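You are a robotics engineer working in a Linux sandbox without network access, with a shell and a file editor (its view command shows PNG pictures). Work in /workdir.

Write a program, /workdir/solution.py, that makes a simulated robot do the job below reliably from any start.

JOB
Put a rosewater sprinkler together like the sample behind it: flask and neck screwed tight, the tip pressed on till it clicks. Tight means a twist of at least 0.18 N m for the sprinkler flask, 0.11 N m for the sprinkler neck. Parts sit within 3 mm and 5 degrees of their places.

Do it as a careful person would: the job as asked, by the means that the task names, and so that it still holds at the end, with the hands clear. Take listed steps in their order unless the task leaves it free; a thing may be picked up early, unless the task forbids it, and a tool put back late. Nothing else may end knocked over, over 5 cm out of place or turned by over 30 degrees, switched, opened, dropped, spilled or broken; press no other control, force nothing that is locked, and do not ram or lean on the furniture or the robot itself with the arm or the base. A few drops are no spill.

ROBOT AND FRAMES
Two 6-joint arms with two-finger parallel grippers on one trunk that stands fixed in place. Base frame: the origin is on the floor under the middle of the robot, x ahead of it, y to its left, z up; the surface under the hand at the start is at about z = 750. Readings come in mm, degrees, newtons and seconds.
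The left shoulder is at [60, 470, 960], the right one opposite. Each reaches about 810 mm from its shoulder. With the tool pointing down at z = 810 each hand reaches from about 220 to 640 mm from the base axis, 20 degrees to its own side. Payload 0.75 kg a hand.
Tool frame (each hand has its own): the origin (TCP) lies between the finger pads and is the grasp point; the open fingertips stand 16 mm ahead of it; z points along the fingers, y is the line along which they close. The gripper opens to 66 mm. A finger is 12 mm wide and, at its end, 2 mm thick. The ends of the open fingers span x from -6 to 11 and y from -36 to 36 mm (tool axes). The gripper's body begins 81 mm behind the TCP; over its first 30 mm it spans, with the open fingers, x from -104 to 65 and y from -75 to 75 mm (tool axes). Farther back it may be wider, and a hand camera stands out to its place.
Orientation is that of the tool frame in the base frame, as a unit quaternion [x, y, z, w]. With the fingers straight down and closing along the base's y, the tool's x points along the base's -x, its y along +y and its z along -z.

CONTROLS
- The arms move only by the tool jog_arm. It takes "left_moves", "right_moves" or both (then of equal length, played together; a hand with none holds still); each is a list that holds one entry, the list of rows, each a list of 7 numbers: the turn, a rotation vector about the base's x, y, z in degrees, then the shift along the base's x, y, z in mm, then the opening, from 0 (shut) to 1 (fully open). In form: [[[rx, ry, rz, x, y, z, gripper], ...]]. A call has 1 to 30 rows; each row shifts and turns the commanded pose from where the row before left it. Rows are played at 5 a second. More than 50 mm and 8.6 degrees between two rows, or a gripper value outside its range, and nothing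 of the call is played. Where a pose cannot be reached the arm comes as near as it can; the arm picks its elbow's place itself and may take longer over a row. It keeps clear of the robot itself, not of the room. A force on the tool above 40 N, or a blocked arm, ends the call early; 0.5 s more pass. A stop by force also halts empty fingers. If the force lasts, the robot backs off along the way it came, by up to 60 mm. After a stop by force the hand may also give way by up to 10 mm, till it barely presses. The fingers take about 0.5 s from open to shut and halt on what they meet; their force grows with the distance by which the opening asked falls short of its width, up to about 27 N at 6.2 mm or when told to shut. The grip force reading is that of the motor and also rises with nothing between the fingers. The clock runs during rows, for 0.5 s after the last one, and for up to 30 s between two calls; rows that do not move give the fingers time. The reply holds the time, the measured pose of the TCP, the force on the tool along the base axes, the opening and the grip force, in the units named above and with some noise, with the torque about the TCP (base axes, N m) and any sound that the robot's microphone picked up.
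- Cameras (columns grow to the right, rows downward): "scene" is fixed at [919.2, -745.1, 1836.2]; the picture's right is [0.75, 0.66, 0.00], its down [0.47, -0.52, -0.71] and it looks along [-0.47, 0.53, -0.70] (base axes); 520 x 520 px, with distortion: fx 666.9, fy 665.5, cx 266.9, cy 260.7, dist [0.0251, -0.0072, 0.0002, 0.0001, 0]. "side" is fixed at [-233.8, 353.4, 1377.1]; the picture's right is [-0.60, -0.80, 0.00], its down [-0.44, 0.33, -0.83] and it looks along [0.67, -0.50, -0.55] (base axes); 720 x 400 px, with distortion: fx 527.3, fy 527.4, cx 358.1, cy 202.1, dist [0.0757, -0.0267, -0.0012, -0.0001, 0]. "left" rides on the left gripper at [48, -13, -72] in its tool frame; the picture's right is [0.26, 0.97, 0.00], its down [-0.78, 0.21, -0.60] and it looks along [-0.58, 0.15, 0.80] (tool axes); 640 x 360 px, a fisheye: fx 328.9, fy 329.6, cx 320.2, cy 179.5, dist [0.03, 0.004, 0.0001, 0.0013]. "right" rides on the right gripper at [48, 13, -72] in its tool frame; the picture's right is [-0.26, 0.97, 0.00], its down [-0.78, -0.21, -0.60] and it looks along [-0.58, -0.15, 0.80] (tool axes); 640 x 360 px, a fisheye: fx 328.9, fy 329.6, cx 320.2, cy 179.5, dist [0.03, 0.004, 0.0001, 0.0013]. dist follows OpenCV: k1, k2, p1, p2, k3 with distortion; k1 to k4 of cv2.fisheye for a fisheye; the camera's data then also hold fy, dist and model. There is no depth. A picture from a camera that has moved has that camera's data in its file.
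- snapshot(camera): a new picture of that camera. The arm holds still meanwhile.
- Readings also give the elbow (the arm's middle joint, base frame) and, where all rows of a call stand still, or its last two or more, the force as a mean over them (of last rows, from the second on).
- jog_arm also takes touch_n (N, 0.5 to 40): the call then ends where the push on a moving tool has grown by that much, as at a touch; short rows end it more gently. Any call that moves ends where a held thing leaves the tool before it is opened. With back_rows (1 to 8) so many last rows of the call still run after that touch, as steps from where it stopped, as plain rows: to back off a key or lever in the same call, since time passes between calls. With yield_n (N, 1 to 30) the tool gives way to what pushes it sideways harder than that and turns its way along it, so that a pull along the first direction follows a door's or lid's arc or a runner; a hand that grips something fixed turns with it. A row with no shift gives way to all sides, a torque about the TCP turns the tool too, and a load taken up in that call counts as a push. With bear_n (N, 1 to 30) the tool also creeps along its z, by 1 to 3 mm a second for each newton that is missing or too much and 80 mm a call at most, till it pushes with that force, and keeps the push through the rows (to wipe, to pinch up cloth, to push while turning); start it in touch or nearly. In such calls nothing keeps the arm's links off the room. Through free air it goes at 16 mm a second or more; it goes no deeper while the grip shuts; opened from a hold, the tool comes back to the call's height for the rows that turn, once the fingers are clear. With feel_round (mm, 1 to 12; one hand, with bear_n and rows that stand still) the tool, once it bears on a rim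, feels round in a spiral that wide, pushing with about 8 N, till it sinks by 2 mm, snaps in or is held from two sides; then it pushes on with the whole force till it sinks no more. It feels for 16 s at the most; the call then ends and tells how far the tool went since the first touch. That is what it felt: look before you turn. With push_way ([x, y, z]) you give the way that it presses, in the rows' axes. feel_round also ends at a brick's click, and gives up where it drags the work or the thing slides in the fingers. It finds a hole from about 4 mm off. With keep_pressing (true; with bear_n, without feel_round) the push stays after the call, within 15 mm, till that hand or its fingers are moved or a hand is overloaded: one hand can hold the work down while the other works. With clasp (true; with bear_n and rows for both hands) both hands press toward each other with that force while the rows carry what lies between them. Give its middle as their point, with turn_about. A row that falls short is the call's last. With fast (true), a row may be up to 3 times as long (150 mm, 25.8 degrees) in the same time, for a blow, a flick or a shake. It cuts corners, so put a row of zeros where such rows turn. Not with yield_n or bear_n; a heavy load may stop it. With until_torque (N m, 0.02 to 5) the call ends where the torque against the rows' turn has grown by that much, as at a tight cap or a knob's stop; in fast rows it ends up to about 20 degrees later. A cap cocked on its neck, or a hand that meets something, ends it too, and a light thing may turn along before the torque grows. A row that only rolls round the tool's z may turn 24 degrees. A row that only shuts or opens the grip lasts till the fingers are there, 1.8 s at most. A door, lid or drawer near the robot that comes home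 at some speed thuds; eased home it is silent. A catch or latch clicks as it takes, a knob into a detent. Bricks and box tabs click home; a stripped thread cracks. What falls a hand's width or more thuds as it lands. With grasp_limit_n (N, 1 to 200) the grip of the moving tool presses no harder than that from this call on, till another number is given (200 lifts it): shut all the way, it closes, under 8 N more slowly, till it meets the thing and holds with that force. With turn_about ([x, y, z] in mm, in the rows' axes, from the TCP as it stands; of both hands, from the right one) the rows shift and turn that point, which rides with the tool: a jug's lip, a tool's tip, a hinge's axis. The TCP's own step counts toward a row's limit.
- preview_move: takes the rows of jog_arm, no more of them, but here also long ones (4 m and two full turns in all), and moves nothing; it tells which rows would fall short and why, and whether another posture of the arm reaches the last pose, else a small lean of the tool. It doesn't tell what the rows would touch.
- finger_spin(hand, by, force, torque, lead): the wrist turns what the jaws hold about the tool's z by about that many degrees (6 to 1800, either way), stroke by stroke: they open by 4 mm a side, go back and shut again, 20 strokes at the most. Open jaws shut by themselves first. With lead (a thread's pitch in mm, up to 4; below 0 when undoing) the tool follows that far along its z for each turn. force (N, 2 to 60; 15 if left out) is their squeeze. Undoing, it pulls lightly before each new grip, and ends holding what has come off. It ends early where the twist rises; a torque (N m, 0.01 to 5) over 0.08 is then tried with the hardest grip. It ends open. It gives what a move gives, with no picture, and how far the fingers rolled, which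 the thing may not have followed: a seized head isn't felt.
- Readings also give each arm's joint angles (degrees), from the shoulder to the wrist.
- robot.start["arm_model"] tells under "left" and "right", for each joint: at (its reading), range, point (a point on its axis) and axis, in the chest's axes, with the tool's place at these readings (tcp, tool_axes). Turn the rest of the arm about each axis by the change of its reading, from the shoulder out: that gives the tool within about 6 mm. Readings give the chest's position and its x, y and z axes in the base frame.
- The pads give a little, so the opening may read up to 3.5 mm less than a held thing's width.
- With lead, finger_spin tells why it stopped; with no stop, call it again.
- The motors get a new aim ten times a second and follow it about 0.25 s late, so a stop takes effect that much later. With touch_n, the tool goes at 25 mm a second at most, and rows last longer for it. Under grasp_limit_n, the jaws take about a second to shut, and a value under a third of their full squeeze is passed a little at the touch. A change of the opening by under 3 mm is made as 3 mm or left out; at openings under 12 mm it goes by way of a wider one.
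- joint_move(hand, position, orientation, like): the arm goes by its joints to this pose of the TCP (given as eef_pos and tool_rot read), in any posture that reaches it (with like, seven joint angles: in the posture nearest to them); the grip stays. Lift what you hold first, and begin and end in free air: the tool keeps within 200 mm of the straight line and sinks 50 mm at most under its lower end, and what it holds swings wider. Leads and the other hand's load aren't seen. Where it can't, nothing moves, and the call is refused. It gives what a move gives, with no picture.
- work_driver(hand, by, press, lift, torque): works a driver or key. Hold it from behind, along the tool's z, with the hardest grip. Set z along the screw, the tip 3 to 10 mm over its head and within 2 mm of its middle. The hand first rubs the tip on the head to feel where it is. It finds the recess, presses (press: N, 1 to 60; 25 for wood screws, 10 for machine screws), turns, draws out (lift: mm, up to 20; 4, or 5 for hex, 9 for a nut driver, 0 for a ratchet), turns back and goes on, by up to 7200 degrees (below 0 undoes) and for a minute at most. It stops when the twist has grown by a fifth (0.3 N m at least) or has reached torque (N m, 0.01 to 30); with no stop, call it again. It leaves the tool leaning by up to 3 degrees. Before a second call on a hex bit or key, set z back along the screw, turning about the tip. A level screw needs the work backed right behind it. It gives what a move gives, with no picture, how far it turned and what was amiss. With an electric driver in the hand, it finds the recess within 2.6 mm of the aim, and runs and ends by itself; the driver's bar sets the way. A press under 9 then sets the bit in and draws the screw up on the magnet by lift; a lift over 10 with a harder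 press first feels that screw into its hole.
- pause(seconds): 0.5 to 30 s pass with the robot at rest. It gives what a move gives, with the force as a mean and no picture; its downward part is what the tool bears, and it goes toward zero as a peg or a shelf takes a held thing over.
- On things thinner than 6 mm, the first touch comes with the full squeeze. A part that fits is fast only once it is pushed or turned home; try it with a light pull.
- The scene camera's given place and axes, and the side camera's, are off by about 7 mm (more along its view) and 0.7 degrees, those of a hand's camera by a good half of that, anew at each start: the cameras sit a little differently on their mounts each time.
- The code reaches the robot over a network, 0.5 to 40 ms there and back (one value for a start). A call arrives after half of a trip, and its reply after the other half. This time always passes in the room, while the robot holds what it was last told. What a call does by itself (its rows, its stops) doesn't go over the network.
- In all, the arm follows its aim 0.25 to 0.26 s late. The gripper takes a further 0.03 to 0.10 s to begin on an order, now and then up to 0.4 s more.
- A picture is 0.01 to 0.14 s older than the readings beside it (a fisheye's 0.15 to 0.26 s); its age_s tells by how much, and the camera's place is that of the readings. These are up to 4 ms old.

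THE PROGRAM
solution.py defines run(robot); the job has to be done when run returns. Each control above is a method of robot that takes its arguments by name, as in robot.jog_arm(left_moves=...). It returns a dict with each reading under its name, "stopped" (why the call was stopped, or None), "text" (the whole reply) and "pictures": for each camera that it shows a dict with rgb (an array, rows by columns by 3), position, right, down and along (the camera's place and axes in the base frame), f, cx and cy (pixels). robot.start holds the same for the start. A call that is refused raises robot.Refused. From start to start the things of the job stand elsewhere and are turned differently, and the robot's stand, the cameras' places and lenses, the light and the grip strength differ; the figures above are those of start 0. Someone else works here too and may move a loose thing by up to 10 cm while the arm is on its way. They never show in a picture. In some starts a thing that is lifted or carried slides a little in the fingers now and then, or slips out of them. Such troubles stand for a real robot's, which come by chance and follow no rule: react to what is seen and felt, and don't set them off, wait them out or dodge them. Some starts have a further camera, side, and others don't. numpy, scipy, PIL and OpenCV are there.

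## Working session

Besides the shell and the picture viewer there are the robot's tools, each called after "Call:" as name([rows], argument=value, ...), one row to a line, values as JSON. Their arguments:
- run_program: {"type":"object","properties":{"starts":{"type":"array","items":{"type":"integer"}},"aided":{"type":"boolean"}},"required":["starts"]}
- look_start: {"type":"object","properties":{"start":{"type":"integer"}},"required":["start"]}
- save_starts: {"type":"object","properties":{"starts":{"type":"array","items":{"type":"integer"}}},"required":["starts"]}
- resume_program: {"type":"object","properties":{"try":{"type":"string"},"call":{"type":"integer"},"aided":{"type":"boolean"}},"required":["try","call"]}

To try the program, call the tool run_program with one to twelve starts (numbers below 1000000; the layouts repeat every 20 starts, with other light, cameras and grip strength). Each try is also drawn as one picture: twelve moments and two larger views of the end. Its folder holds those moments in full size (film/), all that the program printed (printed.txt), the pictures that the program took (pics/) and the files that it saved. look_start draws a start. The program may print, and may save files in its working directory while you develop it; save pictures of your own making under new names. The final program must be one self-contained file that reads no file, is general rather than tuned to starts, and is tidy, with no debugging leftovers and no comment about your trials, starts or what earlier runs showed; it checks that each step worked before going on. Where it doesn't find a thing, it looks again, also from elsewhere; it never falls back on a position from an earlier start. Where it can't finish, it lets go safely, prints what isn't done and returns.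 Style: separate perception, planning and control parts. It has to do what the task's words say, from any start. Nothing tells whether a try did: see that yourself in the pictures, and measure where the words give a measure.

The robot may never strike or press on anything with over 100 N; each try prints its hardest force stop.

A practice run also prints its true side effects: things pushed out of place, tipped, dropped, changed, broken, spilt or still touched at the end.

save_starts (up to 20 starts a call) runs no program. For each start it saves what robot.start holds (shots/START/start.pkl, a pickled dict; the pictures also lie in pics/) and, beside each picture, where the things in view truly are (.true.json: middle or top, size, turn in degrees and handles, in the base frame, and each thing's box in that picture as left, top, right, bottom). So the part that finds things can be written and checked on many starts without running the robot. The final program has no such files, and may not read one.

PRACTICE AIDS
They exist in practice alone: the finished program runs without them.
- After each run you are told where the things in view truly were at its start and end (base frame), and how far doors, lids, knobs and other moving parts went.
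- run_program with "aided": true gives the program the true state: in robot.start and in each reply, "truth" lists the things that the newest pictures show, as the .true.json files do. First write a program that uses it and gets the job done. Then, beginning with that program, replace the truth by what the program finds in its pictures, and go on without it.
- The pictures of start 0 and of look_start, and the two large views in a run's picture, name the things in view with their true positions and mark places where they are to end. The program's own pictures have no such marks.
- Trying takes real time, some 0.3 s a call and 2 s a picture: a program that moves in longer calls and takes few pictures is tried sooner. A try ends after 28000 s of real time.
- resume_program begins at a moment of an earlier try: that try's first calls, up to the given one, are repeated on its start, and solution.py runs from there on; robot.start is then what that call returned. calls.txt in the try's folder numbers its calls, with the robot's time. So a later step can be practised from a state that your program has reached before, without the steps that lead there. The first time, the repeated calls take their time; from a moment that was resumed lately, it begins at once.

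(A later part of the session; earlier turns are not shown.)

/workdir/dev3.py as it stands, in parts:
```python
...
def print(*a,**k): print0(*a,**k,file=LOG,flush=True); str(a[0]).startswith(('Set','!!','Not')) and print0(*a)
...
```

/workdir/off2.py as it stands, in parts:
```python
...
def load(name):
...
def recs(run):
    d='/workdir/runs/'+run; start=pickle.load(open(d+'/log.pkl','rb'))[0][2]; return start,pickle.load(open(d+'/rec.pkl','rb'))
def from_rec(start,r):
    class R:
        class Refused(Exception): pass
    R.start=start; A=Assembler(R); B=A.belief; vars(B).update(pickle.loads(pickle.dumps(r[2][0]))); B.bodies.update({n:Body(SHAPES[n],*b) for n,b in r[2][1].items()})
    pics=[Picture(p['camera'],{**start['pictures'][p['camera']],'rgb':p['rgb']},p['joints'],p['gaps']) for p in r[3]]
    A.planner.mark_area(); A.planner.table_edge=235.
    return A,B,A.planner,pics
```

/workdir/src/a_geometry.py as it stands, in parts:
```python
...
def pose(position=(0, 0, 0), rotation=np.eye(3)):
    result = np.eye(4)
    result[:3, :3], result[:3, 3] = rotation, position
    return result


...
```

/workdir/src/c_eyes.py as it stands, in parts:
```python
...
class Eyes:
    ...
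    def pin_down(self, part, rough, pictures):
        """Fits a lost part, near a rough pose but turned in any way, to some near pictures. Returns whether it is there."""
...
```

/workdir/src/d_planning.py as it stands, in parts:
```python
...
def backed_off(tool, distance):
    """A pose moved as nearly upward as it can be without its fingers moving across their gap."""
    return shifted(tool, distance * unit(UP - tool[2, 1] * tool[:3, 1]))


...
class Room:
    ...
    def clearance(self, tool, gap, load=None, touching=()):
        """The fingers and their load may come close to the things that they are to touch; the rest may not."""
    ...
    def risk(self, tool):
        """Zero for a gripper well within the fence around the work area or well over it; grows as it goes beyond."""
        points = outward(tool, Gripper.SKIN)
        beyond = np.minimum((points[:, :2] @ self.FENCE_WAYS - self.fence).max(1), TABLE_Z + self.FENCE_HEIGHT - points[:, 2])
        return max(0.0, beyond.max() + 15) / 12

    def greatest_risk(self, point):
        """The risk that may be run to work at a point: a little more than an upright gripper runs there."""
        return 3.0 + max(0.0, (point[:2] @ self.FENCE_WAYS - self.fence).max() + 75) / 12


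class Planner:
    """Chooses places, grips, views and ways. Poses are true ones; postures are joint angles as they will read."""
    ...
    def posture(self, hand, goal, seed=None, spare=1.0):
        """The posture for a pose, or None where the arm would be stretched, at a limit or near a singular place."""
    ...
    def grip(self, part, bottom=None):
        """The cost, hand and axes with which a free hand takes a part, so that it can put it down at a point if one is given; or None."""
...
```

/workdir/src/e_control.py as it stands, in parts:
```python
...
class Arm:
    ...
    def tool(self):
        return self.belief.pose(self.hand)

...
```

Call:
run_program(starts=[3,5,6,8,11,15,17,19], aided=true)

```text
start 3: the program ran to its end; ended at 1131 s after 610 calls; force stops 0; side effects: none; picture: runs/060_start3/film.png
truly, at the start (base frame, mm): sprinkler foot middle [429.0, -29.0, 783.0], turned 103.0 degrees; copper bead middle [374.0, -192.0, 777.0], turned 96.0 degrees; green petal collar middle [332.0, 81.0, 775.0], turned 83.0 degrees; sprinkler flask middle [343.0, 171.0, 808.0], turned 83.0 degrees; sprinkler neck middle [380.0, -251.0, 811.0], turned 96.0 degrees; pierced sprinkler tip middle [368.0, -132.0, 776.0], turned 96.0 degrees; water jug middle [400.0, -450.0, 855.0], turned -70.0 degrees; small peg board middle [338.0, 126.0, 764.0], turned -97.0 degrees; long peg board middle [374.0, -192.0, 764.0], turned -84.0 degrees; sample sign middle [556.0, 58.0, 769.0], turned -68.0 degrees; sample sprinkler middle [654.0, 84.0, 879.0], turned 120.0 degrees
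truly, at the end (base frame, mm): sprinkler foot middle [314.0, -41.0, 783.0], turned 61.0 degrees; copper bead middle [315.0, -40.0, 799.0], turned -157.0 degrees; green petal collar middle [314.0, -41.0, 883.0], turned 90.0 degrees; sprinkler flask middle [314.0, -41.0, 852.0], turned 60.0 degrees; sprinkler neck middle [314.0, -41.0, 938.0], turned 43.0 degrees; pierced sprinkler tip middle [314.0, -41.0, 993.0], turned -17.0 degrees; water jug middle [400.0, -450.0, 855.0], turned -70.0 degrees; long peg board middle [374.0, -192.0, 764.0], turned -84.0 degrees; small peg board middle [337.0, 127.0, 764.0], turned -96.0 degrees
!! dropped tip from [ 24. -28. 239.]
Setback: dropped tip.
!! examine tip ([591.0, -330.0, 771.0], 158, None) T [602.0, -321.0, 763.0] 76 1pics #474
Setback: the tip is not where it was.
!! examine tip ([602.0, -336.0, 754.0], 66, None) T [602.0, -321.0, 763.0] 76 1pics #511
!! examine tip ([288.0, -276.0, 764.0], 0, None) T [292.0, -272.0, 764.0] 0 2pics #539
!! left: [] 733s

start 5: the program ran to its end; ended at 1211 s after 637 calls; force stops 0; side effects: none; picture: runs/060_start5/film.png
truly, at the start (base frame, mm): sprinkler foot middle [413.0, -7.0, 783.0], turned 55.0 degrees; copper bead middle [452.0, -173.0, 777.0], turned 100.0 degrees; green petal collar middle [454.0, 113.0, 775.0], turned 87.0 degrees; sprinkler flask middle [458.0, 203.0, 808.0], turned 87.0 degrees; sprinkler neck middle [462.0, -232.0, 811.0], turned 100.0 degrees; pierced sprinkler tip middle [442.0, -114.0, 776.0], turned 100.0 degrees; long peg board middle [452.0, -173.0, 764.0], turned -80.0 degrees; water jug middle [400.0, -450.0, 855.0], turned -70.0 degrees; small peg board middle [456.0, 158.0, 764.0], turned -93.0 degrees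; sample sign middle [548.0, 106.0, 769.0], turned -83.0 degrees; sample sprinkler middle [652.0, 87.0, 879.0], turned 67.0 degrees
truly, at the end (base frame, mm): sprinkler foot middle [338.0, -44.0, 783.0], turned 51.0 degrees; copper bead middle [338.0, -45.0, 799.0], turned -148.0 degrees; green petal collar middle [338.0, -45.0, 883.0], turned 57.0 degrees; sprinkler flask middle [338.0, -44.0, 852.0], turned -9.0 degrees; sprinkler neck middle [338.0, -44.0, 938.0], turned 40.0 degrees; pierced sprinkler tip middle [338.0, -44.0, 993.0], turned 107.0 degrees; water jug middle [400.0, -450.0, 855.0], turned -70.0 degrees; long peg board middle [452.0, -173.0, 764.0], turned -80.0 degrees; small peg board middle [455.0, 158.0, 764.0], turned -92.0 degrees
!! dropped tip from [ 77. -48. 209.]
Setback: dropped tip.
!! examine tip ([392.0, -23.0, 763.0], 81, None) T [385.0, -18.0, 763.0] 76 3pics #488
!! examine tip ([353.0, 141.0, 763.0], 67, None) T [347.0, 144.0, 763.0] 66 4pics #534
!! examine tip ([336.0, 145.0, 764.0], 0, None) T [330.0, 148.0, 764.0] 0 4pics #570
!! left: [] 832s

start 6: the program ran to its end; ended at 1295 s after 701 calls; force stops 0; side effects: none; picture: runs/060_start6/film.png
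truly, at the start (base frame, mm): sprinkler foot middle [417.0, 101.0, 783.0], turned 80.0 degrees; copper bead middle [433.0, -69.0, 777.0], turned 94.0 degrees; green petal collar middle [332.0, 236.0, 775.0], turned 54.0 degrees; sprinkler flask middle [385.0, 309.0, 808.0], turned 54.0 degrees; sprinkler neck middle [437.0, -129.0, 811.0], turned 94.0 degrees; pierced sprinkler tip middle [428.0, -10.0, 776.0], turned 94.0 degrees; long peg board middle [433.0, -69.0, 764.0], turned -86.0 degrees; water jug middle [400.0, -300.0, 855.0], turned -70.0 degrees; small peg board middle [358.0, 273.0, 764.0], turned -126.0 degrees; sample sign middle [551.0, 272.0, 769.0], turned -80.0 degrees; sample sprinkler middle [683.0, 199.0, 879.0], turned 119.0 degrees
truly, at the end (base frame, mm): sprinkler foot middle [330.0, 71.0, 783.0], turned 83.0 degrees; copper bead middle [330.0, 71.0, 799.0], turned -170.0 degrees; green petal collar middle [330.0, 72.0, 883.0], turned 23.0 degrees; sprinkler flask middle [330.0, 71.0, 852.0], turned 3.0 degrees; sprinkler neck middle [330.0, 71.0, 938.0], turned 126.0 degrees; pierced sprinkler tip middle [330.0, 71.0, 993.0], turned -140.0 degrees; water jug middle [400.0, -300.0, 855.0], turned -70.0 degrees; small peg board middle [357.0, 273.0, 764.0], turned -125.0 degrees; long peg board middle [432.0, -69.0, 764.0], turned -86.0 degrees; sample sign middle [551.0, 272.0, 769.0], turned -80.0 degrees
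Setback: the foot is not where it was.
!! dropped tip from [ 72. -55. 223.]
Setback: dropped tip.
!! examine tip ([404.0, 14.0, 776.0], 19, None) T [402.0, 17.0, 776.0] 0 3pics #575
!! examine tip ([328.0, -65.0, 764.0], 0, None) T [329.0, -62.0, 764.0] 0 4pics #619
!! left: [] 820s

start 8: the program ran to its end; ended at 1417 s after 682 calls; force stops 0; side effects: none; picture: runs/060_start8/film.png
truly, at the start (base frame, mm): sprinkler foot middle [569.0, 9.0, 783.0], turned 86.0 degrees; copper bead middle [518.0, -178.0, 777.0], turned 128.0 degrees; green petal collar middle [447.0, 102.0, 775.0], turned 95.0 degrees; sprinkler flask middle [440.0, 192.0, 808.0], turned 95.0 degrees; sprinkler neck middle [555.0, -225.0, 811.0], turned 128.0 degrees; pierced sprinkler tip middle [480.0, -131.0, 776.0], turned 128.0 degrees; small peg board middle [443.0, 147.0, 764.0], turned -85.0 degrees; long peg board middle [518.0, -178.0, 764.0], turned -52.0 degrees; water jug middle [500.0, -450.0, 855.0], turned -70.0 degrees; sample sign middle [676.0, 41.0, 769.0], turned -82.0 degrees; sample sprinkler middle [736.0, 165.0, 879.0], turned 76.0 degrees
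truly, at the end (base frame, mm): sprinkler foot middle [406.0, -74.0, 783.0], turned 60.0 degrees; copper bead middle [406.0, -75.0, 799.0], turned -166.0 degrees; green petal collar middle [406.0, -75.0, 883.0], turned 49.0 degrees; sprinkler flask middle [406.0, -74.0, 852.0], turned 1.0 degrees; sprinkler neck middle [406.0, -74.0, 938.0], turned 36.0 degrees; pierced sprinkler tip middle [603.0, 81.0, 763.0], turned -93.0 degrees; water jug middle [500.0, -450.0, 855.0], turned -70.0 degrees; small peg board middle [442.0, 148.0, 764.0], turned -85.0 degrees; long peg board middle [516.0, -178.0, 764.0], turned -53.0 degrees
!! slid bead [ 0.6  0.2 -1. ] 2deg #86
!! dropped tip from [  9.  -3. 268.]
Setback: dropped tip.
!! examine tip ([605.0, 83.0, 763.0], 66, None) T [603.0, 81.0, 763.0] 66 2pics #520
Setback: no grip for the tip is in reach.
!! examine tip ([605.0, 83.0, 763.0], 65, None) T [603.0, 81.0, 763.0] 66 2pics #559
Setback: no grip for the tip is in reach.
!! examine tip ([605.0, 83.0, 763.0], 68, None) T [603.0, 81.0, 763.0] 66 2pics #598
Setback: no grip for the tip is in reach.
!! examine tip ([605.0, 83.0, 763.0], 65, None) T [603.0, 81.0, 763.0] 66 2pics #637
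Setback: no grip for the tip is in reach.
!! examine tip ([605.0, 84.0, 763.0], 64, None) T [603.0, 81.0, 763.0] 66 2pics #676
Setback: no grip for the tip is in reach.
!! left: ['tip'] 834s

start 11: the program ran to its end; ended at 1437 s after 806 calls; force stops 0; side effects: none; picture: runs/060_start11/film.png
truly, at the start (base frame, mm): sprinkler foot middle [465.0, 100.0, 783.0], turned 82.0 degrees; copper bead middle [422.0, -73.0, 777.0], turned 76.0 degrees; green petal collar middle [411.0, 231.0, 775.0], turned 99.0 degrees; sprinkler flask middle [397.0, 320.0, 808.0], turned 99.0 degrees; sprinkler neck middle [408.0, -131.0, 811.0], turned 76.0 degrees; pierced sprinkler tip middle [436.0, -14.0, 776.0], turned 76.0 degrees; small peg board middle [404.0, 276.0, 764.0], turned -81.0 degrees; sample sign middle [526.0, 301.0, 769.0], turned -53.0 degrees; water jug middle [450.0, -300.0, 855.0], turned -70.0 degrees; long peg board middle [422.0, -73.0, 764.0], turned -104.0 degrees; sample sprinkler middle [735.0, 232.0, 879.0], turned 127.0 degrees; white paper wrapper middle [771.0, 322.0, 751.0], its own corners [[775.0, 297.0, 750.0], [794.0, 332.0, 750.0], [767.0, 347.0, 750.0], [749.0, 311.0, 750.0]], 100% lying open; red and green broom middle [815.0, 29.0, 774.0], turned 16.0 degrees
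truly, at the end (base frame, mm): sprinkler foot middle [342.0, 46.0, 783.0], turned 126.0 degrees; copper bead middle [342.0, 47.0, 799.0], turned -158.0 degrees; green petal collar middle [341.0, 46.0, 883.0], turned 101.0 degrees; sprinkler flask middle [342.0, 46.0, 852.0], turned 83.0 degrees; sprinkler neck middle [342.0, 46.0, 938.0], turned 69.0 degrees; pierced sprinkler tip middle [342.0, 46.0, 993.0], turned -66.0 degrees; water jug middle [450.0, -300.0, 855.0], turned -70.0 degrees; small peg board middle [404.0, 275.0, 764.0], turned -81.0 degrees; sample sign middle [526.0, 301.0, 769.0], turned -53.0 degrees; long peg board middle [421.0, -73.0, 764.0], turned -104.0 degrees
!! dropped tip from [ 68. -85. 211.]
Setback: dropped tip.
!! examine tip ([429.0, -4.0, 777.0], 42, None) T [428.0, 0.0, 776.0] 0 2pics #520
!! examine tip ([474.0, 67.0, 761.0], 63, None) T [474.0, 71.0, 763.0] 66 2pics #565
!! examine tip ([430.0, 120.0, 763.0], 77, None) T [431.0, 121.0, 763.0] 76 4pics #629
!! examine tip ([451.0, 86.0, 763.0], 58, None) T [451.0, 88.0, 763.0] 66 3pics #672
!! examine tip ([466.0, 63.0, 764.0], 0, None) T [466.0, 64.0, 764.0] 0 2pics #722
!! left: [] 947s

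start 15: the program ran to its end; ended at 668 s after 269 calls; force stops 0; side effects: sp bulb on the floor; picture: runs/060_start15/film.png
truly, at the start (base frame, mm): sprinkler foot middle [445.0, 125.0, 783.0], turned 104.0 degrees; copper bead middle [400.0, -35.0, 777.0], turned 109.0 degrees; green petal collar middle [371.0, 241.0, 775.0], turned 100.0 degrees; sprinkler flask middle [355.0, 330.0, 808.0], turned 100.0 degrees; sprinkler neck middle [420.0, -92.0, 811.0], turned 109.0 degrees; pierced sprinkler tip middle [381.0, 21.0, 776.0], turned 109.0 degrees; long peg board middle [400.0, -35.0, 764.0], turned -71.0 degrees; water jug middle [400.0, -300.0, 855.0], turned -70.0 degrees; small peg board middle [363.0, 286.0, 764.0], turned -80.0 degrees; sample sign middle [533.0, 271.0, 769.0], turned -72.0 degrees; sample sprinkler middle [630.0, 226.0, 879.0], turned 110.0 degrees
truly, at the end (base frame, mm): sprinkler foot middle [317.0, 125.0, 783.0], turned 136.0 degrees; copper bead middle [317.0, 124.0, 799.0], turned 112.0 degrees; green petal collar middle [370.0, 242.0, 775.0], turned 100.0 degrees; sprinkler flask middle [-172.0, 90.0, 71.0], turned 69.0 degrees; sprinkler neck middle [419.0, -91.0, 811.0], turned 109.0 degrees; pierced sprinkler tip middle [380.0, 23.0, 776.0], turned 109.0 degrees; water jug middle [400.0, -300.0, 855.0], turned -70.0 degrees; small peg board middle [362.0, 286.0, 764.0], turned -79.0 degrees; sample sign middle [533.0, 271.0, 769.0], turned -72.0 degrees; long peg board middle [399.0, -34.0, 764.0], turned -71.0 degrees
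Setback: the left arm was stopped: stopped in row 13 (left hand): the held thing left the tool; the commanded pose is now the measured one.
Setback: the flask is not found.
Setback: the flask is not found.
Setback: the flask is not found.
Setback: the flask is not found.
Setback: the flask is not found.
!! left: ['flask', 'collar', 'neck', 'tip'] 368s

start 17: the program ran to its end; ended at 1385 s after 727 calls; force stops 0; side effects: none; picture: runs/060_start17/film.png
truly, at the start (base frame, mm): sprinkler foot middle [497.0, 49.0, 783.0], turned 70.0 degrees; copper bead middle [458.0, -159.0, 777.0], turned 66.0 degrees; green petal collar middle [369.0, 140.0, 775.0], turned 92.0 degrees; sprinkler flask middle [365.0, 230.0, 808.0], turned 92.0 degrees; sprinkler neck middle [433.0, -214.0, 811.0], turned 66.0 degrees; pierced sprinkler tip middle [483.0, -104.0, 776.0], turned 66.0 degrees; small peg board middle [367.0, 185.0, 764.0], turned -88.0 degrees; sample sprinkler middle [591.0, 266.0, 879.0], turned 57.0 degrees; long peg board middle [458.0, -159.0, 764.0], turned -114.0 degrees; water jug middle [450.0, -400.0, 855.0], turned -70.0 degrees; sample sign middle [691.0, 58.0, 769.0], turned -75.0 degrees
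truly, at the end (base frame, mm): sprinkler foot middle [364.0, -55.0, 783.0], turned 41.0 degrees; copper bead middle [364.0, -54.0, 799.0], turned -152.0 degrees; green petal collar middle [363.0, -54.0, 883.0], turned 88.0 degrees; sprinkler flask middle [364.0, -55.0, 852.0], turned -4.0 degrees; sprinkler neck middle [364.0, -55.0, 938.0], turned 39.0 degrees; pierced sprinkler tip middle [364.0, -55.0, 993.0], turned -90.0 degrees; water jug middle [450.0, -400.0, 855.0], turned -70.0 degrees; small peg board middle [367.0, 185.0, 764.0], turned -88.0 degrees; long peg board middle [458.0, -159.0, 764.0], turned -114.0 degrees; sample sprinkler middle [591.0, 266.0, 879.0], turned 57.0 degrees
!! dropped tip from [ 92. -36. 216.]
Setback: dropped tip.
!! examine tip ([430.0, -77.0, 763.0], 85, None) T [429.0, -79.0, 763.0] 76 4pics #511
!! slid tip [ 0.   0.  -0.3] 11deg #541
!! examine tip ([485.0, 11.0, 763.0], 80, None) T [484.0, 8.0, 763.0] 76 2pics #554
!! examine tip ([479.0, -2.0, 764.0], 0, None) T [478.0, -5.0, 764.0] 0 2pics #598
Setback: the tip is not where it was.
!! examine tip ([565.0, -36.0, 764.0], 0, None) T [564.0, -40.0, 764.0] 0 2pics #657
!! left: [] 873s

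start 19: the program ran to its end; ended at 1075 s after 639 calls; force stops 0; side effects: none; picture: runs/060_start19/film.png
truly, at the start (base frame, mm): sprinkler foot middle [457.0, 54.0, 783.0], turned 103.0 degrees; copper bead middle [347.0, -123.0, 777.0], turned 77.0 degrees; green petal collar middle [440.0, 173.0, 775.0], turned 99.0 degrees; sprinkler flask middle [426.0, 262.0, 808.0], turned 99.0 degrees; sprinkler neck middle [334.0, -181.0, 811.0], turned 77.0 degrees; pierced sprinkler tip middle [361.0, -64.0, 776.0], turned 77.0 degrees; small peg board middle [433.0, 217.0, 764.0], turned -81.0 degrees; long peg board middle [347.0, -123.0, 764.0], turned -103.0 degrees; sample sign middle [549.0, 170.0, 769.0], turned -76.0 degrees; water jug middle [400.0, -350.0, 855.0], turned -70.0 degrees; sample sprinkler middle [604.0, 304.0, 879.0], turned 99.0 degrees
truly, at the end (base frame, mm): sprinkler foot middle [331.0, 58.0, 783.0], turned 115.0 degrees; copper bead middle [331.0, 58.0, 799.0], turned -167.0 degrees; green petal collar middle [332.0, 58.0, 883.0], turned 94.0 degrees; sprinkler flask middle [331.0, 58.0, 852.0], turned 50.0 degrees; sprinkler neck middle [331.0, 58.0, 938.0], turned 99.0 degrees; pierced sprinkler tip middle [331.0, 58.0, 993.0], turned 37.0 degrees; water jug middle [400.0, -350.0, 855.0], turned -70.0 degrees; small peg board middle [433.0, 218.0, 764.0], turned -81.0 degrees; long peg board middle [347.0, -123.0, 764.0], turned -103.0 degrees; sample sprinkler middle [604.0, 304.0, 879.0], turned 99.0 degrees
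!! dropped tip from [ 21. -51. 238.]
Setback: dropped tip.
!! examine tip ([357.0, 12.0, 764.0], 0, None) T [352.0, 7.0, 764.0] 0 3pics #557
!! left: [] 714s
```

```bash
cd /workdir && export OMP_NUM_THREADS=1 && grep -n -B14 -A6 "left the tool" runs/060_start15/dev.txt | head -40 | cut -c1-220; python - <<'E'
import sys; sys.path.insert(0,'/workdir')
from off2 import *
L=pickle.load(open('/workdir/runs/060_start15/log.pkl','rb'))
for i,(n,k,r) in enumerate(L):
    if r.get('stopped'):
        for j in range(i-5,i+2):
            n,k,r=L[j]
            if 'left_eef_pos' in r: print(j,n,len(k.get('left_moves',[[]])[0]),r['clock'],r['left_eef_pos'],r['left_finger_gap'],r['left_finger_force'],r['left_force'],[t['centre'] for t in r.get('truth',[]) if 'flask' in t['name']])
        print(np.array(L[i][1]['left_moves'][0]).round(1)); break
st,rec=recs('060_start8'); r=[r for r in rec if r[0]=='pin'][0]; A,B,P,pics=from_rec(st,r); A.eyes.pin_down('tip',r[5],pics); print(B.pose('tip'),P.area)
room=P.room(); s0=Planner._strain
def st_(s,hand,tool,rise,room,gap,touching):
    c=s0(s,hand,tool,rise,room,gap,touching); j=s.posture(hand,tool)
    if j is not None: print(hand,tool[:3,2],'risk %.1f/%.1f'%(room.risk(tool),room.greatest_risk(tool[:3,3])),s.posture(hand,backed_off(tool,rise),j) is not None,'clear %.0f'%room.clearance(tool,gap,None,touching),c)
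    return c
Planner._strain=st_
print(P.grip('tip'))
E
```

```text
38-  look 26 #83 l smal:0.43 coll:0.18 foot:0.44 samp:0.25 long:0.50 bead:0.46 tip:0.36  hold [ 4.53 -0.2  16.06] [-9.43  1.1 ]
39-  look 27 #84 r smal:0.47 flas:0.30 foot:0.40 samp:0.29 long:0.48 neck:0.39 tip:0.28 fing:0.63 
40-     bead #84 rel [-0.2  -0.65 42.54] tilt 0.3 z 809.2 roll 1.9 lag -0.5 F [0.1, 0.7, 7.1] Tz 0.05 gap 29.1 T y112 t2 z792 fy136
41-  look 28 #89 l smal:0.45 coll:0.27 foot:0.46 samp:0.26 long:0.51 neck:0.47 bead:0.59 tip:0.40 fing:0.64 
42-  look 29 #90 r smal:0.45 flas:0.27 foot:0.40 samp:0.31 long:0.49 neck:0.42 bead:0.39 tip:0.30 fing:0.64 
43-     bead #90 rel [-0.24 -0.3  42.43] tilt 0.1 z 847.8 roll 1.7 lag -0.1 F [0.6, -0.2, -4.0] Tz -0.05 gap 55.2 FITTED T y112 t0 z792 fy136
44-== stand_up flask #90
45-== take flask [311.42 125.33 809.9 ] #90
46-  look 30 #95 l smal:0.54 coll:0.27 flas:0.39 long:0.49 neck:0.42 tip:0.36 fing:0.61 
47-  look 31 #97 l smal:0.55 coll:0.20 flas:0.44 long:0.52 fing:0.62 
48-  look 32 #99 l smal:0.50 coll:0.15 flas:0.37 fing:0.55 
49-  look 33 #104 l smal:0.53 coll:0.20 flas:0.40 fing:0.54  hold [-0.4  -0.09 36.74] [ 0.89 -0.13]
50-  look 34 #107 l smal:0.54 coll:0.24 flas:0.37 long:0.55 fing:0.58  hold [-0.54 -0.02 36.7 ] [ 1.05 -0.19]
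51-== put_on left flask #107
52:   !#108 heard: thud | stopped in row 13 (left hand): the held thing left the tool; the commanded pose is now the measured one
53:Setback: the left arm was stopped: stopped in row 13 (left hand): the held thing left the tool; the commanded pose is now the measured one.
54-== withdraw #108
55-== survey #114
56-  look 35 #116 l smal:0.47 coll:0.29 foot:0.45 samp:0.27 long:0.51 neck:0.43 bead:0.62 tip:0.40 
57-  look 36 #118 l smal:0.44 coll:0.32 foot:0.45 long:0.37 neck:0.43 tip:0.44 
58-  look 37 #122 r smal:0.40 foot:0.34 long:0.40 neck:0.42 tip:0.31 fing:0.61 
59-  look 38 #124 r smal:0.39 coll:0.22 foot:0.36 samp:0.33 long:0.42 neck:0.41 bead:0.56 tip:0.37 fing:0.66 
103 jog_arm 4 203.2 [354.1, 327.1, 799.8] 55.4 32.3 [-0.4, 0.6, 4.3] [[354.0, 329.0, 808.0]]
105 jog_arm 7 206.6 [352.2, 327.9, 819.2] 55.4 31.8 [1.0, 0.3, -7.8] [[353.0, 330.0, 827.0]]
106 jog_arm 5 208.1 [351.5, 328.1, 833.7] 55.4 32.4 [0.1, -1.0, -7.2] [[352.0, 330.0, 842.0]]
108 jog_arm 28 213.0 [353.1, 228.0, 856.5] 0.0 22.6 [-0.1, 0.2, -0.6] [[-75.0, 270.0, 121.0]]
109 jog_arm 2 214.0 [353.1, 228.0, 856.5] 0.0 22.8 [-0.7, -0.4, -0.6] [[-172.0, 90.0, 71.0]]
[[ 0.8  1.8  0.3 -4.1 -7.1 -7.4  0. ]
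 [-0.   0.   0.5  1.2 -7.8  1.8  0. ]
 [-0.   0.   0.5  1.  -7.9  1.8  0. ]
 [-0.   0.   0.5  0.8 -7.9  1.8  0. ]
 [-0.   0.   0.5  0.5 -8.   1.9  0. ]
 [-0.   0.   0.5  0.3 -8.1  1.9  0. ]
 [-0.   0.   0.5  0.1 -8.1  1.9  0. ]
 [-0.   0.   0.5 -0.2 -8.2  1.9  0. ]
 [-0.   0.   0.5 -0.4 -8.2  1.9  0. ]
 [-0.   0.   0.5 -0.6 -8.2  1.9  0. ]
 [-0.   0.   0.5 -0.9 -8.3  1.9  0. ]
 [-0.   0.   0.5 -1.1 -8.3  1.9  0. ]
 [-0.   0.   0.5 -1.4 -8.3  1.9  0. ]
 [-0.   0.   0.5 -1.6 -8.3  2.   0. ]
 [-0.   0.   0.5 -1.9 -8.3  2.   0. ]
 [-0.   0.   0.5 -2.1 -8.3  2.   0. ]
 [-0.   0.   0.5 -2.3 -8.3  2.   0. ]
 [-0.   0.   0.5 -2.6 -8.2  2.   0. ]
 [-0.   0.   0.5 -2.8 -8.2  2.   0. ]
 [-0.   0.   0.5 -3.1 -8.2  2.   0. ]
 [-0.   0.   0.5 -3.3 -8.1  2.   0. ]
 [-0.   0.   0.5 -3.5 -8.1  2.   0. ]
 [-0.   0.   0.5 -3.8 -8.   2.   0. ]
 [-0.   0.   0.5 -4.  -7.9  2.   0. ]
 [-0.   0.   0.5 -4.2 -7.9  2.   0. ]
 [-0.   0.   0.5 -4.5 -7.8  2.   0. ]
 [ 0.   0.   0.   0.   0.   0.   0. ]
 [ 0.   0.   0.   0.   0.   0.   0. ]]
[[  0.61  -0.32  -0.73 614.68]
 [ -0.24   0.8   -0.55  90.62]
 [  0.76   0.51   0.41 757.38]
 [  0.     0.     0.     1.  ]] [[ 608.37 -221.84]
 [ 479.39  238.92]
 [ 390.02  230.19]
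 [ 370.46  -72.83]
 [ 375.37  -91.13]
 [ 536.92 -276.23]]
None
```

```bash
cd /workdir && ls && wc -l src/*.py && cat mkfinal.py && cat mkdev.sh
```

```text
an1.py
an2.py
armfit.py
bundle.py
cam.py
col.py
dev.txt
dev2.py
dev3.py
devlib.py
devtruth.py
e1.py
e10.py
e11.py
e12.py
e13.py
e14.py
e15.py
e16.py
e17.py
e18.py
e19.py
e2.py
e20.py
e21.py
e22.py
e23.py
e24.py
e25.py
e26.py
e3.py
e4.py
e5.py
e6.py
e7.py
e8.py
e9.py
ed.py
final_v1.py
fingerfit.py
fit004.pkl
fitset.py
fm_left.npy
fm_right.npy
hold.py
jc.py
jl.py
kin.py
lg.py
mk.sh
mkdev.sh
mkfinal.py
mkres.sh
moves.pkl
off.py
off2.py
ov.py
p1.py
p10.py
p11.py
p12.py
p2.py
p3.py
p4.py
p5.py
p6.py
p7.py
p8.py
p9.py
pics
prof.pkl
pv.py
rect.py
replay.py
restore.py
route.pkl
runs
shapes.py
shots
sm.py
solution.py
src
src_v1
src_v2
src_v3
src_v4
src_v5
st
start0
state.py
t1.py
t10.py
t11.py
t12.py
t13.py
t14.py
t15.py
t16.py
t17.py
t18.py
t19.py
t2.py
t20.py
t21.py
t22.py
t23.py
t24.py
t25.py
t26.py
t27.py
t28.py
t29.py
t3.py
t30.py
t31.py
t32.py
t33.py
t34.py
t35.py
t36.py
t37.py
t38.py
t39.py
t4.py
t40.py
t41.py
t42.py
t43.py
t44.py
t45.py
t5.py
t6.py
t7.py
t8.py
t9.py
tips.pkl
tools.py
v
   407 src/a_geometry.py
   385 src/b_belief.py
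   367 src/c_eyes.py
   418 src/d_planning.py
   619 src/e_control.py
    11 src/f_main.py
  2207 total
import re
s=''.join(open('/workdir/src/'+f).read() for f in 'a_geometry.py b_belief.py c_eyes.py d_planning.py e_control.py'.split())
s=s[:s.index('\n    def blame(self')]
s=''.join(l for l in s.splitlines(True) if 'self.trace(' not in l and 'self.blame(' not in l)
s+=open('/workdir/src/f_main.py').read()
compile(s,'solution.py','exec'); assert 'trace(' not in s.replace('np.trace(','')
open('/workdir/solution.py','w').write(s)
./mk.sh src/a_geometry.py src/b_belief.py src/c_eyes.py src/d_planning.py src/e_control.py devtruth.py dev3.py ${1:-e11.py}
```

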